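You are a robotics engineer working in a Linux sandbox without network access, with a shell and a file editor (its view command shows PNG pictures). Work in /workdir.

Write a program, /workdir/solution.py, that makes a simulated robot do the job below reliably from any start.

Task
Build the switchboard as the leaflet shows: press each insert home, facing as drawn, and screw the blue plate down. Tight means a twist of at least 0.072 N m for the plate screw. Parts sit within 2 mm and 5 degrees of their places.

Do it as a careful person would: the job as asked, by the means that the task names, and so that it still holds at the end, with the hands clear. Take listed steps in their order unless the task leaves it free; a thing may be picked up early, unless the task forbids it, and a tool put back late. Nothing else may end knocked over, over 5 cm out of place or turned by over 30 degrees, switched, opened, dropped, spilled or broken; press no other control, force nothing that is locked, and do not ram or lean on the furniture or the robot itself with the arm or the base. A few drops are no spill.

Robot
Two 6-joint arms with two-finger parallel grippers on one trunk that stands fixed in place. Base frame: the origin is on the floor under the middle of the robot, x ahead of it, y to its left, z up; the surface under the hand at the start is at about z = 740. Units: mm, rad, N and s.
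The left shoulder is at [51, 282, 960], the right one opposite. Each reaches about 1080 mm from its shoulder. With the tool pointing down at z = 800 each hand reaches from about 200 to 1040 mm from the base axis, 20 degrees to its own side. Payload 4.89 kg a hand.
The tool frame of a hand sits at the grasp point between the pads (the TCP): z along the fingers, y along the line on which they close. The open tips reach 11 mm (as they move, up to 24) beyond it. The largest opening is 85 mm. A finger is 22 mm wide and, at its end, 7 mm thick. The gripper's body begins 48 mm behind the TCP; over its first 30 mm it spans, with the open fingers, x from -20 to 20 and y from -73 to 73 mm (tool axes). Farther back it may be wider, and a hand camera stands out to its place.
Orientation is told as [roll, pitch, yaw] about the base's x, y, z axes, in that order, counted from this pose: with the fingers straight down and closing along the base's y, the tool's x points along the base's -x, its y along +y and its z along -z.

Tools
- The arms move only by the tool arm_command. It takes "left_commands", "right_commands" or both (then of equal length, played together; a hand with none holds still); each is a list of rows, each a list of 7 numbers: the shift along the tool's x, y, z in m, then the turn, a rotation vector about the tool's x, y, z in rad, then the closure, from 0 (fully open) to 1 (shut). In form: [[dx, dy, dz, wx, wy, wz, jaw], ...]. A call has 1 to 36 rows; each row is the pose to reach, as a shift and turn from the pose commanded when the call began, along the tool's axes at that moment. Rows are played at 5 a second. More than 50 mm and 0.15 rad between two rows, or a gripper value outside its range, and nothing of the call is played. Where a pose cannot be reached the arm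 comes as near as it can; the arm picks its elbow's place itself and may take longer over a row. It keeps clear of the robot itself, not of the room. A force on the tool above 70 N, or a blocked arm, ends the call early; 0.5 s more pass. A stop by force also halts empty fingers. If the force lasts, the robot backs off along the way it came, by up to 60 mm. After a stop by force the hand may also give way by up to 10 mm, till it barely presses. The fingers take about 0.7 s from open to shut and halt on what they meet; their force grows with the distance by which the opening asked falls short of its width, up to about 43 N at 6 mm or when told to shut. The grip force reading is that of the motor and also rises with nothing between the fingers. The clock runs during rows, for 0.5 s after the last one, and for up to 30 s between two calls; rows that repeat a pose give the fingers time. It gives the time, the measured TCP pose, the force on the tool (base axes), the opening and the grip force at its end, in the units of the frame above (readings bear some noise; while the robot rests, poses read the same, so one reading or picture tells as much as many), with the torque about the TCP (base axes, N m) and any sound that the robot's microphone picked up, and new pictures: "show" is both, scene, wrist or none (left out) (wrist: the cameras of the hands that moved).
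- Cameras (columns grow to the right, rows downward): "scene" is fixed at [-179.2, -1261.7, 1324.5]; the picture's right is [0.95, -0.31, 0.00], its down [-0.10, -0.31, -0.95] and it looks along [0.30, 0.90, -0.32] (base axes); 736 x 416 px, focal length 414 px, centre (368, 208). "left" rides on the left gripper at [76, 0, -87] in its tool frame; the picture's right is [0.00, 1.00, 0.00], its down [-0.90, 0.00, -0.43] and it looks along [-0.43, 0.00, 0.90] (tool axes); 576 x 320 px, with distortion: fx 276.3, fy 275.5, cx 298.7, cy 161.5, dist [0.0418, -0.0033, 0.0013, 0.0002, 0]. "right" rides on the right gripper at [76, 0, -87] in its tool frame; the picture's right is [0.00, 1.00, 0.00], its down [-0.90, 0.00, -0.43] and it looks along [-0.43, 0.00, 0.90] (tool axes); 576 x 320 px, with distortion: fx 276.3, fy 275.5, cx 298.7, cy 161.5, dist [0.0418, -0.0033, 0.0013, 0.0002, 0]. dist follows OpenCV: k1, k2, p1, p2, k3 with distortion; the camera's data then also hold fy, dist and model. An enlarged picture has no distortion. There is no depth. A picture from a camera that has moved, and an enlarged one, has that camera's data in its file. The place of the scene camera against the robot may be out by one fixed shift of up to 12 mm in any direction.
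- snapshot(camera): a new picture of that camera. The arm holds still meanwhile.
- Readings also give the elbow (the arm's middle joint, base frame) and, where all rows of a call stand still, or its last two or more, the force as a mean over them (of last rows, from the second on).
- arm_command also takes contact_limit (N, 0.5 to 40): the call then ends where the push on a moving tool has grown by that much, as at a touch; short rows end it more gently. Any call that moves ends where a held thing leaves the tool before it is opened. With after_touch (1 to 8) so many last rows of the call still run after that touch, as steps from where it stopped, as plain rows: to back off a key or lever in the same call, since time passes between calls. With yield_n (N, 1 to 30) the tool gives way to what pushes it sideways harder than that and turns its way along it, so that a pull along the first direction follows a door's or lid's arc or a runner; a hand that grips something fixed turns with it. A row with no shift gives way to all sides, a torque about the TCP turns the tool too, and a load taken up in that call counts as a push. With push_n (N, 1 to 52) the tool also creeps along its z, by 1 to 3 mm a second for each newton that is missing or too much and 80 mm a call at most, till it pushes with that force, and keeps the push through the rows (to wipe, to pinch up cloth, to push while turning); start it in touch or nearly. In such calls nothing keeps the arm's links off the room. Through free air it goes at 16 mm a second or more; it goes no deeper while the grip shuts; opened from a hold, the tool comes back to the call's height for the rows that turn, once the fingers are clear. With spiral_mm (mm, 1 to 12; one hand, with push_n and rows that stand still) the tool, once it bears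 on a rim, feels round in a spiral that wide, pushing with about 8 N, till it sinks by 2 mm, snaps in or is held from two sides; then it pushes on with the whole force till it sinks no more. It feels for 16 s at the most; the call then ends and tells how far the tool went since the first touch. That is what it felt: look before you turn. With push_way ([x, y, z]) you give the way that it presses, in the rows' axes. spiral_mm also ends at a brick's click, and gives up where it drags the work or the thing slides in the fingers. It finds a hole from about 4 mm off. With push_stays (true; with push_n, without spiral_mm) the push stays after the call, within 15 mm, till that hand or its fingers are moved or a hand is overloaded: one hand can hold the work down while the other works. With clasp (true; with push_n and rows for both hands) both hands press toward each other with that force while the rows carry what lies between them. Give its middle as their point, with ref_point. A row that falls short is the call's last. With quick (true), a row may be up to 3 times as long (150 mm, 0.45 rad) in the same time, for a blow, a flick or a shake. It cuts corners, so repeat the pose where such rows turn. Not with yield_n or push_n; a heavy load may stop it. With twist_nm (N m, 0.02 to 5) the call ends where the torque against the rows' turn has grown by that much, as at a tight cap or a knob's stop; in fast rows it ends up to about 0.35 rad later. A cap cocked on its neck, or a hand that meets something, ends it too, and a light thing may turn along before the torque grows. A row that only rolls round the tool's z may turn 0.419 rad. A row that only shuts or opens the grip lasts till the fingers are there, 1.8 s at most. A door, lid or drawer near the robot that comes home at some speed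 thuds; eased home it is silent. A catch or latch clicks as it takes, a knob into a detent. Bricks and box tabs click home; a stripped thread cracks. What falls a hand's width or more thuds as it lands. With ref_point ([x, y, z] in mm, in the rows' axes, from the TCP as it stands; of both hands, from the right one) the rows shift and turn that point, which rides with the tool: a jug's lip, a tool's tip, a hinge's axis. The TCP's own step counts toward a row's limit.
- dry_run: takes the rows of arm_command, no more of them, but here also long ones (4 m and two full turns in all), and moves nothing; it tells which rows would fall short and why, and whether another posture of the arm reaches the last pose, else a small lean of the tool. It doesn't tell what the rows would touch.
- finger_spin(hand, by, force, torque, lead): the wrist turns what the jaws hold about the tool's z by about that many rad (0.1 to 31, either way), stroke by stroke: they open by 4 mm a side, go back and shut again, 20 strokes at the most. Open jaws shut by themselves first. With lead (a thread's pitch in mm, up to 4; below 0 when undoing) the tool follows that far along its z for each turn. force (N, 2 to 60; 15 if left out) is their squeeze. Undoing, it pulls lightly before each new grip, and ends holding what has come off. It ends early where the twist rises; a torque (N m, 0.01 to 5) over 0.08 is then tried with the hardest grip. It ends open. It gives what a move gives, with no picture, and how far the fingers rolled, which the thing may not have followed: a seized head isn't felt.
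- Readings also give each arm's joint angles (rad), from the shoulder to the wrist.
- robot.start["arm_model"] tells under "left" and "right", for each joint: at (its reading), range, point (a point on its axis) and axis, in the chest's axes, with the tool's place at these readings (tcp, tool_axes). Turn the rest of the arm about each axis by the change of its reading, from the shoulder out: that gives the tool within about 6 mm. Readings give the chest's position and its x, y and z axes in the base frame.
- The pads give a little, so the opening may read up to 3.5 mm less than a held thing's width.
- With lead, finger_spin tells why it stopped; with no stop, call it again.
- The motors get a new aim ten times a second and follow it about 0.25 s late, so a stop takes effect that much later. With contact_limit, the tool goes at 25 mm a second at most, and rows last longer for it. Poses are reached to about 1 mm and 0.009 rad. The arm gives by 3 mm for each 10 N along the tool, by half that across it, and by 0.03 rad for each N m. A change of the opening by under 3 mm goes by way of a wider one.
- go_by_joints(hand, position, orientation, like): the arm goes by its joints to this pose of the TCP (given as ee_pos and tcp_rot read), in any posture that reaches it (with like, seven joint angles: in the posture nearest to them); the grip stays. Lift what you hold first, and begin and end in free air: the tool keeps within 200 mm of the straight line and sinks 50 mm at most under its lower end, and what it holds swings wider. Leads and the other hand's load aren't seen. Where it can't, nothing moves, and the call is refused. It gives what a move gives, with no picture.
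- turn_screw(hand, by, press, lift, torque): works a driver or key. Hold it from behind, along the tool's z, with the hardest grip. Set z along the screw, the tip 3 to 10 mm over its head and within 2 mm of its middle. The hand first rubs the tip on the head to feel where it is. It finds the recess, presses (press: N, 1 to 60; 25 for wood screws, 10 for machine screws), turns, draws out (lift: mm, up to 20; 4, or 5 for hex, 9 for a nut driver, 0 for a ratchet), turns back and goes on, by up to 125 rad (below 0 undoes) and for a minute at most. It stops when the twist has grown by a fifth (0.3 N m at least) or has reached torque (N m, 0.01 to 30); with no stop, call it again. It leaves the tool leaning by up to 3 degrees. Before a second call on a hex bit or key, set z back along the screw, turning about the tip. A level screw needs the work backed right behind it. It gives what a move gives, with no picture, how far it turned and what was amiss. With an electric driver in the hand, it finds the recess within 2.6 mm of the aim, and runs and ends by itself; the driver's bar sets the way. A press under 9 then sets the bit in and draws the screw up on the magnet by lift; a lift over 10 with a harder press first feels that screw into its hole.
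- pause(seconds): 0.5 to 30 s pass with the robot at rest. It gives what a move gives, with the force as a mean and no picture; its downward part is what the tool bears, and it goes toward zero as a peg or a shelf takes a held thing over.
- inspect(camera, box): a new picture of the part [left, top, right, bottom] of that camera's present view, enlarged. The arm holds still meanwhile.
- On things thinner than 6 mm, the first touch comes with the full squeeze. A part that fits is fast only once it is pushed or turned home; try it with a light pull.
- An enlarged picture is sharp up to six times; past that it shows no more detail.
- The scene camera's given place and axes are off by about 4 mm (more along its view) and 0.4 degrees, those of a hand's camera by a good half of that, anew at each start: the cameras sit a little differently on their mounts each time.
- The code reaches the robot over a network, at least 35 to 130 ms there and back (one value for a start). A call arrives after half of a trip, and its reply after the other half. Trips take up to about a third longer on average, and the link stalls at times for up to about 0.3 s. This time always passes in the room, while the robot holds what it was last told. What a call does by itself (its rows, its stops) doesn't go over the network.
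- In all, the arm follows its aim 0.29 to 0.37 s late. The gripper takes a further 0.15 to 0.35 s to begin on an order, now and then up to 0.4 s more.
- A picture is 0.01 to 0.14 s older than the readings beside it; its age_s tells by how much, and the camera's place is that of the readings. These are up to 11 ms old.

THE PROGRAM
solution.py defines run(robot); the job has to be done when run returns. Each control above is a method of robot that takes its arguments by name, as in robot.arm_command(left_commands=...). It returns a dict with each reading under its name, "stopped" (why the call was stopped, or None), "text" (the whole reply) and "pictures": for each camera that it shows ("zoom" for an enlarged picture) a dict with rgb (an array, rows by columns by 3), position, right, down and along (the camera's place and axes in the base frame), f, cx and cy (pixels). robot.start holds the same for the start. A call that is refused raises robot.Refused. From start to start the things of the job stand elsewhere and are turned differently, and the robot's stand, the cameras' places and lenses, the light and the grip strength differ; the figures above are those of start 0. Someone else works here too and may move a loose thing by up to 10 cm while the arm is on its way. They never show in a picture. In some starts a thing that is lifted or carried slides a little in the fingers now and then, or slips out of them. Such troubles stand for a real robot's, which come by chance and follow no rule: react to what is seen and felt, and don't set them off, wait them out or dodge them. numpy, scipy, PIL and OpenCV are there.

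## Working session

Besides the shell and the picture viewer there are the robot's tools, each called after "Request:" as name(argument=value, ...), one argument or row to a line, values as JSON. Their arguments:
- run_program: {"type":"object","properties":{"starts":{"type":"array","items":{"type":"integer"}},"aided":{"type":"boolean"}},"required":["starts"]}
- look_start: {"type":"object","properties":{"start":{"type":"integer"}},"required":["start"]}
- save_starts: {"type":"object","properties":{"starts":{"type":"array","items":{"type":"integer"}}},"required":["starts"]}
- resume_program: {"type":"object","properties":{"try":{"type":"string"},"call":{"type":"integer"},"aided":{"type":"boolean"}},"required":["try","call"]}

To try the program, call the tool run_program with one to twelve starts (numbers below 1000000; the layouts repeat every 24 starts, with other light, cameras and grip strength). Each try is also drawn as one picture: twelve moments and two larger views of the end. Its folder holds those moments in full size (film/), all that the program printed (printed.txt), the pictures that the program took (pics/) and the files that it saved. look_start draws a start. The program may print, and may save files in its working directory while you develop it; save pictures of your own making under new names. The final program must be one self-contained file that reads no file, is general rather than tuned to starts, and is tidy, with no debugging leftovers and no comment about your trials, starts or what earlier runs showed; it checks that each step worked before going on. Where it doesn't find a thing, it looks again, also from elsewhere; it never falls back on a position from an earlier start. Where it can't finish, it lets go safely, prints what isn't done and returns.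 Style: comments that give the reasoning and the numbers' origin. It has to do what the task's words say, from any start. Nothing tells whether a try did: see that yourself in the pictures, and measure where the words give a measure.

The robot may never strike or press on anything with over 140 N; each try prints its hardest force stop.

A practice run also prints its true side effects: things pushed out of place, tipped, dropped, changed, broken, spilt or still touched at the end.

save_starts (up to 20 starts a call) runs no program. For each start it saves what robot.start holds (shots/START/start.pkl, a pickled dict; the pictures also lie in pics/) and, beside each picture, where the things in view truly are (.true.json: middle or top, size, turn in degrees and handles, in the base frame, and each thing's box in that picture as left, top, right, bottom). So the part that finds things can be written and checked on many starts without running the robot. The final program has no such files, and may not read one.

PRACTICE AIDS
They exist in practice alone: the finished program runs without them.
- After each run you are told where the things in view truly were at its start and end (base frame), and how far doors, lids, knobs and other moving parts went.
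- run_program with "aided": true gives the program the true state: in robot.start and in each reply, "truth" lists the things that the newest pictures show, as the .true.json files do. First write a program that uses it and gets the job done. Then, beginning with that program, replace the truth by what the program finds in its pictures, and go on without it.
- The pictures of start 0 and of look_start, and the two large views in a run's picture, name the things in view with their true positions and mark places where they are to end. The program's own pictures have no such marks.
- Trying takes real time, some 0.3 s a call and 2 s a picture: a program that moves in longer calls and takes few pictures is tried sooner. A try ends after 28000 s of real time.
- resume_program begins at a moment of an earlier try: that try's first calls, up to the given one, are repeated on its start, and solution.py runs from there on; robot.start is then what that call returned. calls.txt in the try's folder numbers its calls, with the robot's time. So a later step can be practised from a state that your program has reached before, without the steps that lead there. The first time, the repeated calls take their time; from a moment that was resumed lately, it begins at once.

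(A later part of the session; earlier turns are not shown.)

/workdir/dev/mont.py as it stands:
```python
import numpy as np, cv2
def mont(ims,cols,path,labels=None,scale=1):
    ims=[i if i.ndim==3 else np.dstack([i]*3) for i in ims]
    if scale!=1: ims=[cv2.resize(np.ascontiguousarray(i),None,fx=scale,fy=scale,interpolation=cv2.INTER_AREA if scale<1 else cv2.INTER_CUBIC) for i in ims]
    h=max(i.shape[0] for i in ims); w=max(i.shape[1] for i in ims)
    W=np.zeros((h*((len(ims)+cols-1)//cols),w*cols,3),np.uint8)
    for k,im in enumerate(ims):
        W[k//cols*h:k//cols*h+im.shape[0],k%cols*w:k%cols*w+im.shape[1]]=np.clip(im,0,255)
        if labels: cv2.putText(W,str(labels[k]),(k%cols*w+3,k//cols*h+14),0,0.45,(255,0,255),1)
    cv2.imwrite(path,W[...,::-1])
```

```bash
cd /workdir; cat src/40_arm.py; cat src/45_plan.py
```

```text
# -------------------------------------------------------------------------------------- arms

class Trouble(Exception):
    """A step did not work out; the text says what was seen or felt."""


def heading(angle):
    return np.array([math.cos(angle), math.sin(angle)])


def leaning(lean):
    """The turn that makes the fingers point that way off straight down; its length is the angle."""
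    return turn(lean[1], -lean[0], 0)


def tool_pose(point, yaw, lean=(0.0, 0.0)):
    return shift(*point) @ leaning(lean) @ turn(z=yaw) @ DOWN


def lean_of(pose):
    level = pose[:2, 2]
    return level * math.atan2(norm(level), -pose[2, 2]) / max(norm(level), 1e-9)


@functools.lru_cache(None)
def hand_points(opening):
    """Points all over the hand, in the tool's frame; closer together toward the finger tips."""
    body = [[-20, -73, -78, 20, 73, -48], [-42, -45, -190, 42, 45, -78],
            [20, -45, -125, 102, 45, -72]]     # the task's figures; last, the camera
    points = []
    for box in [*finger_shape(opening).blocks[:, :6], *body]:
        low, high = np.reshape(box, (2, 3))
        step = np.interp(tip_depth(opening) - high[2], [0, 70], [4, 22])
        counts = np.ceil((high - low) / step).astype(int)
        shares = np.array(list(np.ndindex(*counts + 1))) / counts
        points.append(low + (high - low) * shares[(shares % 1 == 0).any(1)])
    return np.vstack(points)


class Arm:
    """One arm with its gripper and camera."""

    STRIDE, SWING = 45.0, 0.14                  # of a row; the robot takes 50 mm and 0.15 rad
    JOINT = 50 * np.array([[*heading(k * math.pi / 4), -0.7] for k in range(8)] + [[0, 0, -1.1]])

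    def __init__(self, robot, side):
        self.robot, self.side = robot, side
        model = robot.start["arm_model"][side]
        point, axis = np.array(model["point"]), np.array(model["axis"])
        self.foot = point[0] + robot.start["chest position"]
        # Lengths from the robot's own model: upper arm and forearm, the wrist's sideways
        # offset, its short link, and the way from its middle to the TCP.
        links = [point[3] - point[1], point[4] - point[3]]
        self.span = sum(norm(link - axis[1] * (link @ axis[1])) for link in links)
        self.offset = (point[6] - point[0]) @ axis[1]
        self.link = abs((point[6] - point[4]) @ axis[5])
        self.hand = abs((model["tcp"] - point[5]) @ axis[6])
        self.roll_limit = model["range"][6][1]
        sign = np.sign(self.foot[1])            # parked, it is out of the other arm's way
        self.parked = tool_pose([400, 700 * sign, TABLE + 340], 0.6 * sign)

        self.bias = np.zeros(3)                 # added to its readings, see calibrate
        self.fix = np.eye(4)                    # from the camera's stated place to its true one
        self.asked = 85.0                       # the opening asked of the fingers
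        self.load = self.held = None            # the thing held, and its pose in the tool's frame
        self.width = 0.0                        # its width between the pads
        self.read(robot.start)
        picture = robot.start["pictures"][side]
        self.lens = picture["f"], np.array([picture["cx"], picture["cy"]])
        self.frame = np.array(picture["rgb"].shape[1::-1])
        self.mount = inverse(self.pose) @ camera_pose(picture)

    def read(self, reply):
        self.pose = shift(*self.bias + reply[self.side + "_ee_pos"])
        self.pose[:3, :3] = (Rotation.from_euler("xyz", reply[self.side + "_tcp_rot"]).as_matrix()
                             @ DOWN[:3, :3])
        self.opening = reply[self.side + "_gripper_width"]
        self.force = np.array(reply[self.side + "_ft_force"])
        self.stopped, self.text = reply["stopped"] or "", reply["text"]

    # ---- reach

    def bearing(self, point):
        return math.atan2(point[1] - self.foot[1], point[0] - self.foot[0])

    def posture(self, pose):
        """For a pose of the tool: the length that the arm has to spare, its bearing, the roll of
        its wrist, and the places of the wrist's three joints."""
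        wrist = carry(pose, [0, 0, -self.hand])
        sideways = self.offset / max(norm((wrist - self.foot)[:2]), abs(self.offset))
        bearing = self.bearing(wrist) - math.asin(sideways)
        (x, y, z), (c, s) = pose[:3, 2], heading(bearing)
        link = np.array([-z * c, -z * s, x * c + y * s])
        link /= max(norm(link), 1e-9)
        bend = wrist - self.link * link
        end = bend - self.offset * np.array([-s, c, 0])
        roll = math.atan2(-link @ pose[:3, 1], -link @ pose[:3, 0])
        return self.span - norm(end - self.foot), bearing, roll, np.array([wrist, bend, end])

    def reaches(self, pose, spare=6.0):
        """With under 6 mm to spare the elbow is within 0.25 rad of straight.  Within 200 mm of
        the arm's foot the wrist would meet the robot's body."""
        left, _, roll, joints = self.posture(pose)
        return (left > spare and abs(roll) < self.roll_limit - 0.06
                and norm((joints[1] - self.foot)[:2]) > 200)

    def drawn_in(self, pose):
        """The pose, moved toward the arm's foot as far as it is beyond reach."""
        for _ in range(6):
            left, bearing, _, _ = self.posture(pose)
            pose = shift(*min(left - 2, 0) * heading(bearing)) @ pose
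        return pose

    def body(self, pose, opening):
        """Points on the hand and under the wrist's joints."""
        joints = self.posture(pose)[3][:, None] + self.JOINT
        return np.vstack([carry(pose, hand_points(round(opening))), *joints])

    def angles(self, pose):
        """Yaw and lean of a pose; the yaw is counted the way that the wrist can go."""
        lean = lean_of(pose)
        yaw = yaw_of(leaning(-lean) @ pose)
        _, bearing, roll, _ = self.posture(pose)
        return bearing + roll + wrap(yaw - bearing - roll), lean

    # ---- moves

    def play(self, poses, openings=None, **options):
        """Plays poses as rows.  They count from where the tool is, so misses do not add up."""
        back, rows = inverse(self.pose), []
        for pose, self.asked in zip(poses, openings or [self.asked] * len(poses)):
            step = back @ pose
            rows.append([*map(float, step[:3, 3] / 1000), *map(float, rotation_of(step)),
                         float(np.clip(1 - self.asked / 85, 0, 1))])
        try:
            self.read(self.robot.arm_command(**{self.side + "_commands": rows}, **options))
        except self.robot.Refused as refusal:
            raise Trouble(f"a move was refused ({refusal})") from refusal
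        if self.load:
            self.load.pose = self.pose @ self.held
            if "left the tool" in self.stopped or self.opening < self.width / 2:
                self.load = None
                raise Trouble("it left the fingers")

    def path(self, start, goal, stride=STRIDE):
        (yaw0, lean0), (yaw1, lean1) = self.angles(start), self.angles(goal)
        count = max(1, math.ceil(max(gap(start, goal)[0] / stride,
                                     (abs(yaw1 - yaw0) + norm(lean1 - lean0)) / self.SWING)))
        return [tool_pose(start[:3, 3] + k * (goal - start)[:3, 3], yaw0 + k * (yaw1 - yaw0),
                          lean0 + k * (lean1 - lean0)) for k in np.arange(1, count + 1) / count]

    def move(self, *goals, stride=STRIDE, rest=1, **options):
        """Goes through the goals in straight lines, then rests for some rows."""
        poses = [pose for a, b in zip((self.pose, *goals), goals)
                 for pose in self.path(a, b, stride)] + [goals[-1]] * rest
        while poses:
            poses[:1] = self.path(self.pose, poses[0], self.STRIDE + 4)
            # A call turns by less than half a turn, where a rotation vector would flip over.
            count = 1
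            while count < min(36, len(poses)) and gap(self.pose, poses[count])[1] < 2.6:
                count += 1
            self.play(poses[:count], **options)
            if self.stopped or gap(self.pose, poses[count - 1])[0] > 15:
                raise Trouble(f"the {self.side} arm stopped short ({self.stopped})")
            del poses[:count]

    def creep(self, goal):
        """A slow move near things, which ends at a touch."""
        self.move(goal, stride=5.0, contact_limit=8.0)

    def rise(self, height):
        self.move(self.drawn_in(shift(z=height) @ self.pose), stride=15.0)

    def servo(self, goal, within, swing, tries=6):
        """A move misses by up to 1 mm, at the TCP or at the foot of the load.  Short ones take
        that out; they overshoot, hence 0.7."""
        foot = self.held[:3, 3] if self.load else np.zeros(3)
        for _ in range(tries):
            way, spin = carry(goal - self.pose, foot), rotation_of(goal @ inverse(self.pose))
            if norm(way[:2]) < within and abs(way[2]) < 0.7 and abs(spin[2]) < swing:
                break
            change = np.append(0.7 * way, np.clip(spin * [0.3, 0.3, 0.7], -0.08, 0.08))
            self.play([nudged(self.pose, change, np.eye(3), carry(self.pose, foot))] * 2)

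    def press(self, force, poses, **options):
        """Creeps straight down till it bears with that force, and keeps it through the poses."""
        self.play(poses, push_n=force, push_way=list(map(float, -self.pose[2, :3])), **options)

    def push(self, force, rows, **options):
        self.press(force, [self.pose] * rows, **options)

    def ease(self):
        """Takes a push off.  The arm has given 0.3 mm for each newton."""
        self.play([shift(z=0.3 * max(self.force[2] - 1, 0)) @ self.pose] * 2)

    def grip(self, opening):
        self.play([self.pose] * 3, [opening] * 3)

    def hold(self, pose):
        """Takes the load to be at that pose."""
        self.held, self.load.pose = inverse(self.pose) @ pose, pose

    def release(self, play):
        """Takes the push off, then opens by play."""
        self.ease()
        self.load = None
        self.grip(self.width + play)

    # ---- camera

    def aim(self, point, bearing, slant, distance):
        """The tool's pose that has the camera see point from that distance, along a line with
        that bearing and slant from straight down.  The point is 0.1 rad off the picture's
        middle, away from the fingers."""
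        own_slant = math.acos(self.mount[2, 2])
        line = np.append(math.sin(slant) * heading(bearing), -math.cos(slant))
        pose = tool_pose(point - distance * line, bearing,
                         (slant + 0.1 - own_slant) * heading(bearing))
        return pose @ shift(*-self.mount[:3, 3])

    def look(self, points=None, margin=6.0):
        """An enlarged picture that holds the points, or the whole view; it has no distortion."""
        box = [0, 0, *self.frame]
        if points is not None:
            local = carry(inverse(self.pose @ self.mount @ self.fix), points)
            pixels = self.lens[1] + self.lens[0] * local[:, :2] / np.maximum(local[:, 2:], 20)
            edge = margin * self.lens[0] / max(local[:, 2].mean(), 20)
            low = np.clip(pixels.min(0) - edge, 0, self.frame - 20)
            high = np.clip(pixels.max(0) + edge, low + 20, self.frame)
            box = [*low, *high]
        reply = self.robot.inspect(camera=self.side, box=[int(value) for value in box])
        in_hand = [(finger_shape(self.opening), np.eye(4))]
        if self.load and points is None:
            in_hand.append((self.load.shape, self.held))
        return self.place(View(reply["pictures"]["zoom"], in_hand))

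    def place(self, view):
        stated = shift(*self.bias) @ view.stated
        return view.place(stated @ self.fix, stated @ inverse(self.mount))

    def calibrate(self, views, pose):
        """Finds the camera's true place on the hand from views of the base from all round.

        Gives the base's pose as this arm measures it.
        """
        # The task gives the mount's error as about 2.5 mm and 0.004 rad, more along the view.
        freedom = np.array([20, 20, 3, 0, 0, 0.2, 4, 4, 8, 0.005, 0.005, 0.005, 0.3])
        change = np.zeros(len(freedom))
        guesses = [sweep([view], BASE, pose, 12, 0.05) for view in views]

        def unpack(change):
            change = change * freedom
            self.fix = shift(*change[6:9]) @ turn(*change[9:12])
            for view in views:
                self.place(view)
            return nudged(pose, change, np.eye(3), pose[:3, 3])

        def misses(change):
            moved, blur = unpack(change), change[12] * freedom[12]
            return np.concatenate([edge.weight * (edge.misses(moved) - blur) for edge in edges]
                                  + [0.5 * change])

        for reach in 4.0, 2.0, 1.0:
            edges = [Edges(view, BASE, guess).match(reach) for view, guess in zip(views, guesses)]
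            change = least_squares(misses, change, loss="soft_l1", f_scale=0.3, max_nfev=25).x
            guesses = [unpack(change)] * len(views)
        return guesses[0]

    def agree(self, measured, agreed):
        """Shifts the readings, so that both arms tell the same place for one point."""
        self.bias = self.bias + agreed - measured
        self.pose = shift(*agreed - measured) @ self.pose


# ------------------------------------------------------------------------------------- grasps

Grasp = collections.namedtuple("Grasp", "tool width toll")     # tool: in the thing's own frame
Plan = collections.namedtuple("Plan", "cost arm grasp seat thing pose skew spot",
                              defaults=[None] * 7)

PAD = 11.0                                      # half a finger's width
SLANT = 0.72                                    # between the fingers and the screwdriver
PLAY = 8.0                                      # the fingers come in this much wider than a thing
# Width between the pads and height of the finger tips on a thing that is put in place.  The
# tips then stay 2.5 mm over the base's rim, the fuse base and the plate; on a screw they reach
# 2.5 mm under its head, from where it cannot be squeezed out.
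GRIPS = collections.defaultdict(lambda: (WIDE, RIM - FLOOR + 2.5), {
    BRIDGE: (31.8, CAP - FUSE_FLOOR + 3.5), PLATE: (RIB, SHEET + 2.5), SCREW: (9.0, SHANK - 2.5)})


def grasp_at(frame, lean, side, width, depth=0.0, aside=0.0, toll=0.0):
    """A grasp that closes along the frame's y and leans about it, the tips depth past its origin."""
    return Grasp(frame @ turn(y=lean) @ shift(x=aside) @ turn(z=side) @ DOWN
                 @ shift(z=depth - tip_depth(width)), width, toll)


@functools.lru_cache(None)
def final_grasps(shape):
    """Grasps that fit in the board.  Leaning gives 4 mm more reach for each degree."""
    if shape is DRIVER:
        # From behind it cannot be taken off the bench, nor would an upright hand reach the far
        # holes.  Held aslant at its collar, it has its tip in the camera's view; the pads'
        # corners stay 3 mm over the bench.
        return [grasp_at(shift(z=112), SLANT, math.pi, 26.0, 3.0)]
    width, low = GRIPS[shape]
    grasps = []
    for lean, side in itertools.product(np.arange(-3, 4) / 10, (0, math.pi)):
        # A screw's flat head is taken near the lower corner of a leaning pad.
        aside = np.clip(-40 * lean, -8, 8) if shape is SCREW else 0.0
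        frame = shift(x=aside, z=low + PAD * abs(math.sin(lean)))
        grasps.append(grasp_at(frame, lean, side, width))
    return grasps


@functools.lru_cache(None)
def other_grasps(shape):
    """Grasps from any side, to fetch a thing nearer or to stand it up."""
    if shape is PLATE:
        return []
    if shape is DRIVER:                         # from above, at its centre of gravity
        return [grasp_at(shift(z=150), lean, side, 33.0, 7.0)
                for lean in (1.2, 1.5, 1.8) for side in (0, math.pi)]
    if shape is SCREW:                          # a lying head, by the pad's corner at the bench
        return [grasp_at(shift(z=SHANK + 1.75), lean, side, 9.0, 2.5, math.copysign(9.5, lean))
                for lean in (-0.6, -0.45, 0.45, 0.6) for side in (0, math.pi)]
    grasps = []
    for across, lean in itertools.product((np.eye(4), turn(z=math.pi / 2), turn(x=math.pi / 2)),
                                          np.arange(36) * math.pi / 18):
        length, width, height = shape.size @ abs(across[:3, :3])
        skin = 0.5 / max(abs(math.sin(lean)) / length, abs(math.cos(lean)) / height)
        grasps += [grasp_at(shift(z=shape.size[2] / 2) @ across, lean, side, width, depth,
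                            toll=0.03 * (5 - depth))
                   for side in (0, math.pi) for depth in (5, 0, 7 - skin)]
    return grasps


def guises(shape, pose):
    """The poses that cannot be told from this one."""
    if shape is DRIVER:                         # its grasps come from its x, so that is to be up
        return [pose @ turn(z=math.atan2(pose[2, 1], pose[2, 0]))]
    count = 24 if shape is SCREW else shape.facings
    return [pose @ turn(z=2 * math.pi * k / count) for k in range(count)]


def askew(shape, pose, angle):
    """The pose turned about the upright through the thing's middle."""
    return nudged(pose, np.array([0, 0, 0, 0, 0, angle]), np.eye(3), middle(shape, pose))


def facings(shape, seat, grasp):
    """The ways in which a thing that is held so may sit in its seat."""
    if shape is not SCREW:
        return guises(shape, seat)
    # The nearest insert's corner is 13.7 and 9.7 mm from a hole.  Upright fingers clear it when
    # they close across that line; leaning ones when they point outward.
    outward = math.atan2(math.copysign(9.7, seat[1, 3]), math.copysign(13.7, seat[0, 3]))
    seats = []
    for pose in guises(shape, shift(*seat[:3, 3]) @ turn(z=outward)):
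        tool = pose @ grasp.tool
        lean = lean_of(tool)
        if (lean @ heading(outward) > 0 if norm(lean) > 0.01
                else abs(tool[:2, 1] @ heading(outward)) < 0.3):
            seats.append(pose)
    return seats


class Planner(Workplace):
    """Chooses arm and grasp.  Costs are such that setting a thing down on the way counts 2."""

    RELAY = 2.0
    SKEW = 12.0                                 # for each rad that the fingers come in askew
    UPRIGHTING = 7.0                            # a relay with the hand leaning far, both ways

    def hazards(self, thing=None):
        """Layers of heights, with the cost of each mm that the hand would sink into them."""
        layers = [(0.1, self.bench.clutter)]    # only guessed
        if thing:
            heights = self.bench.heights(self.scene(thing))
            layers += [(3.0, heights), (0.03, self.bench.grown(heights, 4))]
        return layers

    def strain(self, arm, tool, grasp, hazards):
        """The cost of having the hand at a pose."""
        lean = norm(lean_of(tool))
        if lean > 1.0 or abs(tool[2, 1]) > 0.6 or not arm.reaches(tool):
            return math.inf
        spare, _, roll, _ = arm.posture(shift(z=50) @ tool)
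        points = arm.body(tool, grasp.width + PLAY)
        return (2 * lean + 3 * abs(tool[2, 1]) + 0.1 * abs(roll) + 0.2 * max(0, 4 - spare)
                + sum(rate * max(0, self.sunk(points, layer)) for rate, layer in hazards))

    def endings(self, shape, seats):
        """For each arm and final grasp, the cheapest seat."""
        hazards, plans = self.hazards(), []
        for arm, grasp in itertools.product(self.arms, final_grasps(shape)):
            options = [Plan(self.strain(arm, self.base @ pose @ grasp.tool, grasp, hazards),
                            arm, grasp, pose)
                       for seat in seats for pose in facings(shape, seat, grasp)]
            plans.append(min(options, key=lambda plan: plan.cost))
        plans.sort(key=lambda plan: plan.cost + 0.15 * (plan.arm is not self.busy))
        return plans

    def spots_for(self, thing, finisher):
        """Free places for a thing with their costs: near, roomy and in the finisher's reach."""
        radius = norm(corners(thing.shape, resting(thing.shape)[0]).max(0)[:2])
        spots, room = self.bench.free_spots(self.scene(thing), radius + 10)

        def distance(point):
            return np.linalg.norm((spots - point)[:, :2], axis=1)

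        costs = (0.001 * (distance(thing.pose[:3, 3]) + distance(self.base[:3, 3]))
                 + 0.02 * np.maximum(distance(finisher.foot) - 870, 0)
                 + 0.02 * np.maximum(radius + 45 - room, 0))
        return [(costs[k], spots[k]) for k in np.argsort(costs)]

    def resting_place(self, arm, shape, grasp, spots, hazards, ending=None):
        """The cheapest pose in which the hand can leave a thing on the bench, and its cost.

        Only the screwdriver has to lie a certain way for the grasp of its ending.
        """
        ways = [(self.UPRIGHTING * round(1 - way[2, 2]), way @ turn(z=half))
                for way in resting(shape) for half in (0, math.pi)[:1 + (abs(way[2, 2]) < 0.5)]]
        spots = [(cost, spot) for cost, spot in spots if norm((spot - arm.foot)[:2]) < 940][:8]
        best = math.inf, None
        for toll, way in ways:
            tool = way @ grasp.tool
            for (cost, spot), yaw in itertools.product(spots, np.arange(12) * math.pi / 6):
                if cost + toll + 2 * norm(lean_of(tool)) < best[0] and tool[2, 2] < -0.5:
                    place = shift(*spot) @ turn(z=yaw)
                    total = cost + toll + self.strain(arm, place @ tool, grasp, hazards)
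                    if shape is DRIVER and ending:
                        total += self.strain(ending.arm, guises(shape, place @ way)[0]
                                             @ ending.grasp.tool, ending.grasp, hazards)
                    best = min(best, (total, place @ way), key=lambda pair: pair[0])
        return best

    def plan(self, shape, endings, whim):
        """The cheapest next move for a thing of that shape: to a seat, or to a better place.

        whim varies the costs, so that a move that has failed is not simply repeated.  At the
        edge of their reach the fingers come in askew, and turn the thing as they close.
        """
        if not endings or endings[0].cost == math.inf:
            raise Trouble("no arm reaches its place")
        best = Plan(math.inf)
        things = {thing: self.hazards(thing) for thing in self.loose if thing.shape is shape}

        def picks(thing, arm, grasp, skew):
            toll = (grasp.toll + 0.3 * (arm is not self.busy) + self.SKEW * skew
                    + whim * self.chance.random())
            return min((Plan(toll + self.strain(arm, askew(shape, pose, angle) @ grasp.tool, grasp,
                                                things[thing]),
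                             arm, grasp, None, thing, pose, angle)
                        for pose in guises(shape, thing.pose) for angle in {skew, -skew}),
                       key=lambda plan: plan.cost)

        skews = 0.0, 0.15, 0.3, 0.45
        for skew, thing, ending in itertools.product(skews, things, endings):
            if self.SKEW * skew + ending.cost < best.cost:
                plan = picks(thing, ending.arm, ending.grasp, skew)
                if plan.cost + ending.cost < best.cost:
                    best = plan._replace(cost=plan.cost + ending.cost, seat=ending.seat)
        rest = self.RELAY + endings[0].cost
        for skew, thing in itertools.product(skews, things):
            if self.SKEW * skew + rest >= best.cost:
                break
            spots = self.spots_for(thing, endings[0].arm)
            for plan in sorted((picks(thing, arm, grasp, skew) for arm in self.arms
                                for grasp in final_grasps(shape) + other_grasps(shape)),
                               key=lambda plan: plan.cost):
                if plan.cost + rest < best.cost:
                    cost, spot = self.resting_place(plan.arm, shape, plan.grasp, spots,
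                                                    things[thing], endings[0])
                    if plan.cost + rest + cost < best.cost:
                        best = plan._replace(cost=plan.cost + rest + cost, spot=spot)
        if not best.arm:
            raise Trouble("no arm can get at it")
        return best
```

```bash
cd /workdir; cat dev/wrap.py dev/xh.py dev/fast.py dev/mk.sh; ls runs/031_start5; cat runs/031_start5/printed.txt | tail -30
```

```text
# ---- dev wrapper
import pickle, time, sys, contextlib, traceback
np.set_printoptions(suppress=True, precision=1, linewidth=250)
def P6(T): return np.r_[T[:3, 3], np.degrees(rotation_of(T))].round(1)
def PY(T): return '(%.1f %.1f %.1f y%.1f t%.1f)'%(*T[:3,3],math.degrees(yaw_of(T)),math.degrees(tilt_of(T)))
def PT(T): return '[%.1f %.1f %.1f y%.0f l%.2f]'%(*T[:3,3],math.degrees(yaw_of(T@DOWN)),norm(lean_of(T)))
ST=dict(depth=0,t=0,views=0,quiet=0,job=None,calls=0)
def show(x):
    if isinstance(x,Shape): return x.name
    if isinstance(x,Thing): return x.shape.name+PY(x.pose)
    if isinstance(x,Arm): return x.side
    if isinstance(x,Plan): return 'Plan(%.2f %s %s w%.0f %s %s)'%(x.cost,x.arm.side,show(x.thing),x.grasp.width,PT(x.pose@x.grasp.tool) if x.thing else '', 'seat'+PY(x.seat) if x.seat is not None else 'spot'+PY(x.spot))
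    if isinstance(x,View): return 'v%d'%getattr(x,'n',-1)
    if isinstance(x,np.ndarray) and x.shape==(4,4): return PY(x)
    if isinstance(x,(float,np.floating)): return '%.2f'%x
    if isinstance(x,(list,tuple)): return '['+' '.join(show(i) for i in x[:6])+']' if not(x and isinstance(x[0],tuple) and isinstance(x[0][0],Shape)) else '..'
    if callable(x): return ''
    return str(x)
def say(*a):
    if not ST.get('mute'): print('%5.0f'%ST['t'],' '*ST['depth']+' '.join(map(str,a)),flush=True)
def trace(owner,name,head=True,after=None):
    f=getattr(owner,name)
    def g(self,*a,**k):
        if head: say('>',name,*map(show,a))
        ST['depth']+=1
        try: r=f(self,*a,**k)
        except Trouble as e:
            ST['depth']-=1; say('!',name,e); raise
        ST['depth']-=1
        if r is not None or not head or after: say('<',name,*([] if head else map(show,a)),'->',show(r),after(self,*a) if after else '')
        return r
    setattr(owner,name,g)
def armstate(a,*x): return 'tq%.2f '%a.reply[a.side+'_ft_torque'][2]+'%s F%s w%.1f %s %s'%(PT(a.pose),a.force,a.opening,[l for l in a.text.split('\n') if l.startswith(('heard','the '))] or '',a.stopped[:70])
for n in 'find_board','seek','survey','pick','set_down','recover','press_in','lay_plate','start_screw','install','tighten','faults','use','find_tip','check_driver','put_back':
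    if hasattr(Job,n): trace(Job,n)
trace(Job,'calibrate',after=lambda s,a:(P6(a.fix),a.bias,PY(s.base)))
for n in 'measure','plan','guesses','comes_up':
    if hasattr(Job,n): trace(Job,n,False)
trace(Job,'track_board',False,lambda s,*a:PY(s.base))
trace(Job,'check_hold',False,lambda s,a:P6(a.held@DOWN))
for n in ('push','grip'): trace(Arm,n,False,armstate)
_stroke=Job.stroke
def stroke(self,arm,hole):
    ST['mute']=1
    try: r=_stroke(self,arm,hole)
    finally: ST['mute']=0
    T=[]
    if 'truth' in arm.robot.start:
        p=carry(self.base,[*hole,0])[:2]
        T=[(t['yaw'],t['centre'][2]) for t in arm.robot.snapshot(camera=arm.side)['truth'] if t['name']=='plate screw' and norm(np.array(t['centre'][:2])-p)<12]
    pose=arm.load.pose
    say('K h%.1f'%self.tip_height(arm),'off',carry(inverse(self.base),pose[:3,3])[:2]-hole,'F',arm.force,'sw%.0f'%math.degrees(SWEEP-wrap(yaw_of(pose)-arm.bearing(pose[:3,3])-math.pi)),'held',arm.held[:3,3],'sl%.3f'%norm(lean_of(inverse(arm.held))),PY(self.base)[1:-6],ST.get('st',''),arm.stopped[30:50],[l for l in arm.text.split('\n') if l.startswith(('heard','the '))] or '',T or '')
    return r
Job.stroke=stroke
_sight=Job.sight_tip
def sight_tip(self,arm):
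    ST['mute']=1; a=arm.load.pose; b=self.base
    try: r=_sight(self,arm)
    finally: ST['mute']=0
    ST['st']='v%d tip%s'%(ST['views']-1,(inverse(a)@arm.load.pose)[:2,3])
    if not r: say('sight_tip failed',ST['st'])
    return r
Job.sight_tip=sight_tip
_lower=Job.lower_tip
def lower_tip(self,arm,by):
    if abs(by)>0.35: say('lower_tip %.1f'%by)
    return _lower(self,arm,by)
Job.lower_tip=lower_tip
trace(Arm,'servo',False,lambda a,g,*x:(a.pose-g)[:3,3])
_read=Arm.read
def read(self,reply): ST['t']=reply['t']; ST['calls']+=1; self.reply=reply; _read(self,reply)
Arm.read=read
_look=Arm.look
def look(self,*a,**k):
    v=_look(self,*a,**k); v.n=ST['views']; ST['views']+=1; j=ST['job']
    with open('views.pkl','ab') as f: pickle.dump(dict(n=v.n,jpg=cv2.imencode('.png',v.rgb.astype(np.uint8))[1],f=v.f,centre=v.centre,stated=v.stated,camera=v.camera,tool=v.tool,opening=self.opening,side=self.side,load=self.load and (self.load.shape.name,self.held),scene=[(s.name,p) for s,p in j.scene()],lost=[(t.shape.name,t.pose) for t in j.loose if not t.known]),f)
    return v
Arm.look=look
_fit=fit
def fit(views,shape,pose,*a,**k):
    r=_fit(views,shape,pose,*a,**k)
    if not ST['quiet']: say('  fit',show(views),shape.name,PY(r[0]),'d',(middle(shape,r[0])-middle(shape,pose)),'%.1f'%math.degrees(gap(r[0],pose)[1]),'g%.2f'%r[1])
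    return r
_rec=recognise
def recognise(views,shape,pose,*a,**k):
    ST['quiet']+=1; r=_rec(views,shape,pose,*a,**k); ST['quiet']-=1
    if r[1]>0.3 or len(views)<5: say('  rec',show(views),shape.name,PY(r[0]),'d',(middle(shape,r[0])-middle(shape,pose)),'%.1f'%math.degrees(gap(r[0],pose)[1]),'g%.2f'%r[1])
    return r
_init=Job.__init__
def init(self,robot): ST['job']=self; _init(self,robot)
Job.__init__=init
_learn=Job.learn
def learn(self,views):
    _learn(self,views); b=self.bench; np.savez_compressed('bench.npz',bare=b.bare,open=b.open,clutter=b.clutter)
Job.learn=learn
_run=run
def run(robot):
    t0=time.time(); real=sys.stdout; notes=[]
    class Tee:
        def __init__(s,f): s.f=f
        def write(s,x):
            s.f.write(x)
            if x[:1].isalpha() and x[:5]!='STATE': notes.append(x[:80])
        def flush(s): s.f.flush()
    with open('out.txt','w') as f, contextlib.redirect_stdout(Tee(f)):
        try: _run(robot)
        except Exception: traceback.print_exc(file=f); notes.append(traceback.format_exc()[-300:])
    print('%.0fs real, %d calls, %d views'%(time.time()-t0,ST['calls'],ST['views']),*notes[:7],sep='\n')

# ---- dev: plate, screws, tightening, put back
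def _build(self):
    self.park(self.arms[1]); fast_survey(self, 4)
    arm = self.arms[0]; robot = arm.robot
    self.install(PLATE, [shift(z=RIM)])
    n = min(2, len([t for t in self.loose if t.shape is SCREW]))
    HOLES[:] = sorted(HOLES, key=lambda h: norm((carry(self.base, [*h, 0]) - arm.foot)[:2]))[0:3:2][:n]
    free = [shift(x, y, SEATED) for x, y in HOLES]
    while free:
        used = self.install(SCREW, free)
        free = [seat for seat in free if gap(seat, used)[0] > 1]
    self.fitted[-len(HOLES):] = [(SCREW, shift(*hole, SEATED + STARTED)) for hole in HOLES]
    while self.tight < len(HOLES):
        self.use(DRIVER, self.drivers, self.drive)
    self.put_back()
Job.build=_build

# ---- dev: short survey (right arm; plate and screws only)
def fast_survey(self, n=4):
    arm = self.arms[0]; self.find_board(arm); self.calibrate(arm); views = []
    for x, y in (-110, -20), (170, -20), (170, -270), (-110, -270), (-110, 230), (150, 230):
        views += self.overview(arm, *self.base[:2, 3] + (x, y), 400)
    low, high = self.base[:2, 3] - (300, 480), self.base[:2, 3] + (300, 400)
    pose, _ = scan([Evidence(v, self.scene()) for v in views], PLATE, shift(z=TABLE), low, self.base[:2, 3] + (200, -100), 1)[0]
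    self.loose.append(Thing(PLATE, recognise(views, PLATE, pose, self.scene(), 4)[0])); self.learn(views)
    G = []
    for pose, l in scan([Evidence(v, self.scene()) for v in views], DRIVER, shift(z=TABLE) @ resting(DRIVER)[0], low - (0, 140), self.base[:2, 3] + (200, -250), 3):
        pose, g = recognise(views, DRIVER, pose, self.scene(), 4); G.append((g + l, Thing(DRIVER, pose)))
    t = max(G, key=lambda g: g[0])[1]; self.measure(t); self.loose.append(t); self.learn(views)
    allowed = self.bench.open & (self.bench.grown(self.bench.heights(self.scene()), 10) <= TABLE)
    G = []
    for pose, l in scan([Evidence(v, self.scene()) for v in views], SCREW, shift(z=TABLE), low, high, 10, lambda s: self.bench.under(allowed, s)):
        pose, g = recognise(views, SCREW, pose, self.scene(), 4); G.append((g + l, Thing(SCREW, pose)))
    for _, t in sorted(G, key=lambda g: -g[0]):
        if n and norm((t.pose[:3, 3] - arm.foot)[:2]) < 900 and self.measure(t) > 0.55: self.loose.append(t); n -= 1
    self.learn(views)
    self.arms[1].span = 1.0; self.park = lambda arm: Job.park(self, arm) if arm is self.arms[0] else None
#!/bin/bash
# usage: mk.sh [extra files]; builds solution.py from src plus extras, and dev/S.py for offline use
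cd /workdir; cat src/*.py "$@" > solution.py; cat src/*.py dev/dbg.py > dev/S.py; python3 -m py_compile solution.py
bench.npz
calls.txt
film
film.png
out.txt
pics
printed.txt
solution.py
views.pkl
1285s real, 395 calls, 138 views
The screwdriver: it left the fingers; trying again.
Stopped: it was not found on the bench.  Not put in: screwdriver, screw.  Screws
```

```bash
cd /workdir; grep -n "" runs/031_start5/out.txt | awk -F: '$1>0' | grep -E "^\S+ +(8[3-9][0-9]|9[0-9][0-9]) " | cut -c1-230 | head -70
```

```text
219:  830    > check_driver right
220:  830       fit [v97] screwdriver (753.4 65.6 823.2 y-145.2 t1.2) d [0.1 0.  1.7] 1.0 g0.38
221:  830       fit [v97] screwdriver (753.4 65.6 823.1 y-145.2 t1.3) d [0.2 0.2 1.7] 2.8 g0.37
222:  830       fit [v97] screwdriver (756.4 63.7 823.5 y-145.1 t1.4) d [-0.1 -0.1  2.1] 4.5 g0.41
223:  830       fit [v97] screwdriver (757.7 68.5 817.5 y-145.2 t1.8) d [0.1 0.1 1.1] 1.8 g0.06
224:  830       fit [v97] screwdriver (752.3 64.9 819.7 y-145.2 t2.0) d [0.2 0.1 3.2] 2.1 g0.08
225:  830       fit [v97] screwdriver (759.3 69.4 816.7 y-145.2 t2.8) d [-0.  -0.   0.1] 1.1 g0.05
226:  830    < check_driver -> True 
227:  830       fit [v98] board (800.5 -45.2 740.1 y-101.3 t0.0) d [0.3 0.1 0. ] 0.0 g0.85
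228:  830    < track_board [v98] -> True (800.5 -45.2 740.1 y-101.3 t0.0)
229:  836    lower_tip 2.7
230:  836    sight_tip failed v99 tip[ 1.2 -3.7]
231:  846   K h3.6 off [1.1 1.3] F [-0.4 -1.7  7.3] sw100 held [ 73.7  -0.5 110.2] sl0.688 801.2 -45.0 740.1 y-101.2 v100 tip[0.9 0.5]   [(84.0, 773.0)]
232:  856   K h3.5 off [1.2 1.2] F [ 0.2 -0.2  6.2] sw101 held [ 74.3  -0.3 109.8] sl0.695 801.0 -44.7 740.1 y-101.1 v101 tip[ 0.7 -0.2]   [(-6.0, 773.0)]
233:  869   K h3.3 off [1.4 1.8] F [-0.3 -2.   5.7] sw101 held [ 74.3  -0.3 109.8] sl0.696 801.0 -44.7 740.1 y-101.1 v102 tip[ 0.1 -0. ]   [(-96.0, 773.0)]
234:  882   K h3.5 off [1.  2.2] F [ 0.2 -0.5  4.9] sw101 held [ 72.6  -0.3 111.3] sl0.674 801.0 -45.0 740.1 y-101.1 v103 tip[-2.2  0. ]   [(-175.0, 773.0)]
235:  892  ! tighten it left the fingers
237:  892  > recover
238:  894  > seek screwdriver(758.3 79.8 777.0 y-157.1 t0.2)
239:  908      fit [v105 v106 v107] board (800.2 -45.1 739.6 y-101.6 t0.0) d [ 0.5 -0.2 -0.5] 0.5 g0.89
240:  908   < track_board [v105 v106 v107] -> True (800.2 -45.1 739.6 y-101.6 t0.0)
241:  908      rec [v105 v106 v107] screwdriver (697.9 91.4 720.8 y-6.6 t74.8) d [-9.7 -2.  -4.3] 14.1 g0.00
242:  908      rec [v105 v106 v107] screwdriver (986.6 53.2 748.7 y-14.0 t88.7) d [-5.9  0.5 -0.9] 2.4 g0.10
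243:  908      rec [v105 v106 v107] screwdriver (682.9 -145.1 728.2 y-91.3 t84.1) d [0.7 1.7 6.2] 14.6 g0.04
244:  908      rec [v105 v106 v107] screwdriver (657.1 188.8 762.1 y43.2 t100.8) d [5.2 0.2 3.7] 5.3 g0.13
245:  908      rec [v105 v106 v107] screwdriver (667.9 33.3 683.5 y-17.6 t79.6) d [ -0.9   0.9 -10.8] 13.0 g0.15
246:  908      rec [v105 v106 v107] screwdriver (581.3 66.1 723.3 y-41.0 t97.3) d [ 1.   5.4 -0. ] 0.7 g0.18
247:  908      rec [v105 v106 v107] screwdriver (793.5 -164.0 739.9 y-53.2 t88.2) d [ 2.1 -4.   2.6] 2.1 g0.16
248:  908   < guesses [v105 v106 v107] screwdriver [758.6  79.5 740. ] -> [] 
249:  936      fit [v108 v109 v110] board (800.0 -45.1 739.5 y-101.6 t0.0) d [-0.1 -0.1 -0.1] 0.0 g0.91
250:  936   < track_board [v108 v109 v110] -> True (800.0 -45.1 739.5 y-101.6 t0.0)
251:  936      rec [v108 v109 v110] screwdriver (701.2 87.9 738.3 y-6.6 t83.8) d [-9.2 -2.7 -2.6] 6.5 g0.00
252:  936      rec [v108 v109 v110] screwdriver (765.0 109.0 746.8 y165.8 t86.7) d [-3.9  2.1  0.7] 7.9 g0.49
253:  936      rec [v108 v109 v110] screwdriver (1066.0 35.2 755.0 y-14.5 t91.1) d [-7.   5.5  4.2] 6.2 g0.23
254:  936      rec [v108 v109 v110] screwdriver (766.6 113.2 744.5 y163.9 t85.9) d [-2.9  1.1  3.5] 4.2 g0.60
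255:  936      rec [v108 v109 v110] screwdriver (1015.0 -55.9 750.3 y-45.4 t89.2) d [ 3.3  7.5 -0.1] 4.6 g0.01
256:  936      rec [v108 v109 v110] screwdriver (839.6 -108.1 721.2 y-102.1 t83.0) d [-10.5   1.1  -2.9] 5.0 g0.37
257:  936      rec [v108 v109 v110] screwdriver (754.8 -74.6 725.0 y-124.5 t82.4) d [ 0.4 -8.2  1. ] 7.7 g0.19
258:  936   < guesses [v108 v109 v110] screwdriver [758.6  79.5 740. ] -> [(766.6 113.2 744.5 y163.9 t85.9) (765.0 109.0 746.8 y165.8 t86.7)] 
259:  936   < measure screwdriver(766.6 113.2 744.5 y163.9 t85.9) -> 0.00 
260:  936   < measure screwdriver(765.0 109.0 746.8 y165.8 t86.7) -> 0.00 
261:  966      fit [v111 v112 v113] board (800.8 -45.0 739.3 y-101.5 t0.0) d [ 0.8  0.1 -0.2] 0.0 g0.91
262:  966   < track_board [v111 v112 v113] -> True (800.8 -45.0 739.3 y-101.5 t0.0)
263:  966      rec [v111 v112 v113] screwdriver (665.1 -169.6 757.7 y-94.2 t92.7) d [8.6 3.5 0.9] 8.6 g0.02
264:  966      rec [v111 v112 v113] screwdriver (700.2 89.7 739.0 y-27.2 t84.5) d [ 0.7 -0.6 -3.1] 3.7 g0.00
265:  966      rec [v111 v112 v113] screwdriver (489.3 103.7 687.9 y18.2 t93.4) d [ 5.3 -1.7  5.5] 2.7 g0.04
266:  966      rec [v111 v112 v113] screwdriver (700.4 -172.9 718.2 y-86.7 t82.5) d [-5.3  2.6  6.9] 12.2 g0.05
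267:  966      rec [v111 v112 v113] screwdriver (717.6 123.4 688.9 y75.4 t73.5) d [-8.   0.3  3.7] 12.0 g0.00
268:  966      rec [v111 v112 v113] screwdriver (568.9 65.9 715.0 y95.7 t89.3) d [-3.1 -3.7  2.1] 3.8 g0.10
269:  966      rec [v111 v112 v113] screwdriver (856.6 118.0 727.4 y31.4 t85.0) d [ 5.2  5.2 -0.7] 4.1 g0.10
270:  966   < guesses [v111 v112 v113] screwdriver [538.6  79.5 740. ] -> [] 
271:  995      fit [v114 v115 v116] board (799.8 -45.1 739.9 y-101.5 t0.0) d [-0.2 -0.1  0.6] 0.0 g0.91
272:  995   < track_board [v114 v115 v116] -> True (799.8 -45.1 739.9 y-101.5 t0.0)
273:  995      rec [v114 v115 v116] screwdriver (849.1 -86.7 735.4 y-113.5 t80.7) d [-2.8 -3.1  0.1] 6.5 g0.12
274:  995      rec [v114 v115 v116] screwdriver (716.4 -153.2 756.5 y-28.3 t91.2) d [5.1 1.8 2.4] 10.4 g0.12
275:  995      rec [v114 v115 v116] screwdriver (768.2 37.7 745.0 y-168.3 t89.1) d [2.6 2.4 1.2] 0.1 g0.24
276:  995      rec [v114 v115 v116] screwdriver (1075.4 42.3 739.4 y-15.5 t89.6) d [ 1.9 -1.1  4. ] 8.6 g0.37
277:  995      rec [v114 v115 v116] screwdriver (671.8 -118.8 738.7 y-16.4 t92.0) d [-5.6  3.5  0.4] 3.5 g0.13
278:  995      rec [v114 v115 v116] screwdriver (547.9 -225.8 768.4 y-81.4 t94.5) d [-10.4  -1.9  -3.8] 8.8 g0.16
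279:  995      rec [v114 v115 v116] screwdriver (671.8 -4.3 731.4 y21.4 t89.1) d [-0.9  6.5 -1.8] 7.5 g0.18
280:  995   < guesses [v114 v115 v116] screwdriver [ 758.6 -140.5  740. ] -> [] 
```

View /workdir/runs/031_start5/film.png

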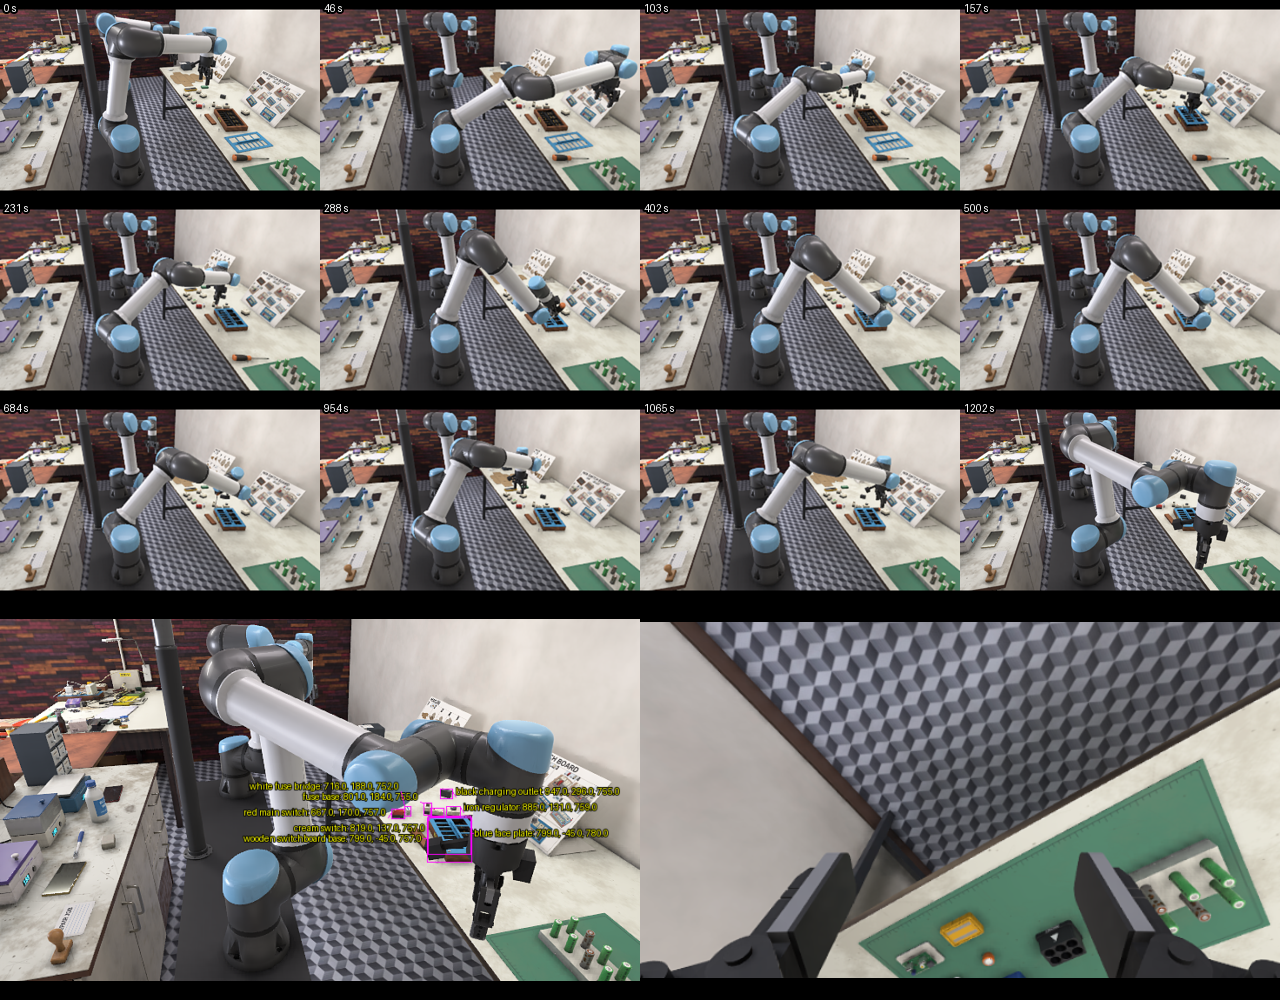

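```bash
cd /workdir; cat dev/v1.py | head -20; python3 dev/v1.py runs/031_start5 /tmp/a.png 3 0.8 103 104 105 106 108 109; grep -n "" runs/031_start5/calls.txt | sed -n 325,345p | cut -c1-260
```

```text
import sys; sys.path.insert(0,'dev')
from S import *
from mont import mont
# usage: v1.py folder out cols scale n...
V=load_run(sys.argv[1]); ns=[int(a) for a in sys.argv[5:]]
ims=[cv2.imdecode(V[n]['jpg'],1) for n in ns]
print([i.shape for i in ims])
mont(ims,int(sys.argv[3]),sys.argv[2],['v%d'%n for n in ns],float(sys.argv[4]))
[(320, 576, 3), (320, 576, 3), (320, 576, 3), (320, 576, 3), (320, 576, 3), (320, 576, 3)]
325:325 600.4 s arm_command
326:326 601.5 s arm_command
327:327 602.6 s arm_command
328:328 604.5 s arm_command
329:329 608.0 s arm_command
330:330 608.0 s snapshot
331:331 612.6 s arm_command
332:332 612.7 s inspect
333:333 614.0 s arm_command
334:334 615.1 s arm_command
335:335 617.0 s arm_command
336:336 620.5 s arm_command
337:337 620.5 s snapshot
338:338 625.1 s arm_command
339:339 625.2 s inspect
340:340 626.5 s arm_command
341:341 627.6 s arm_command
342:342 629.5 s arm_command
343:343 632.9 s arm_command
344:344 633.0 s snapshot
345:345 637.6 s arm_command
```

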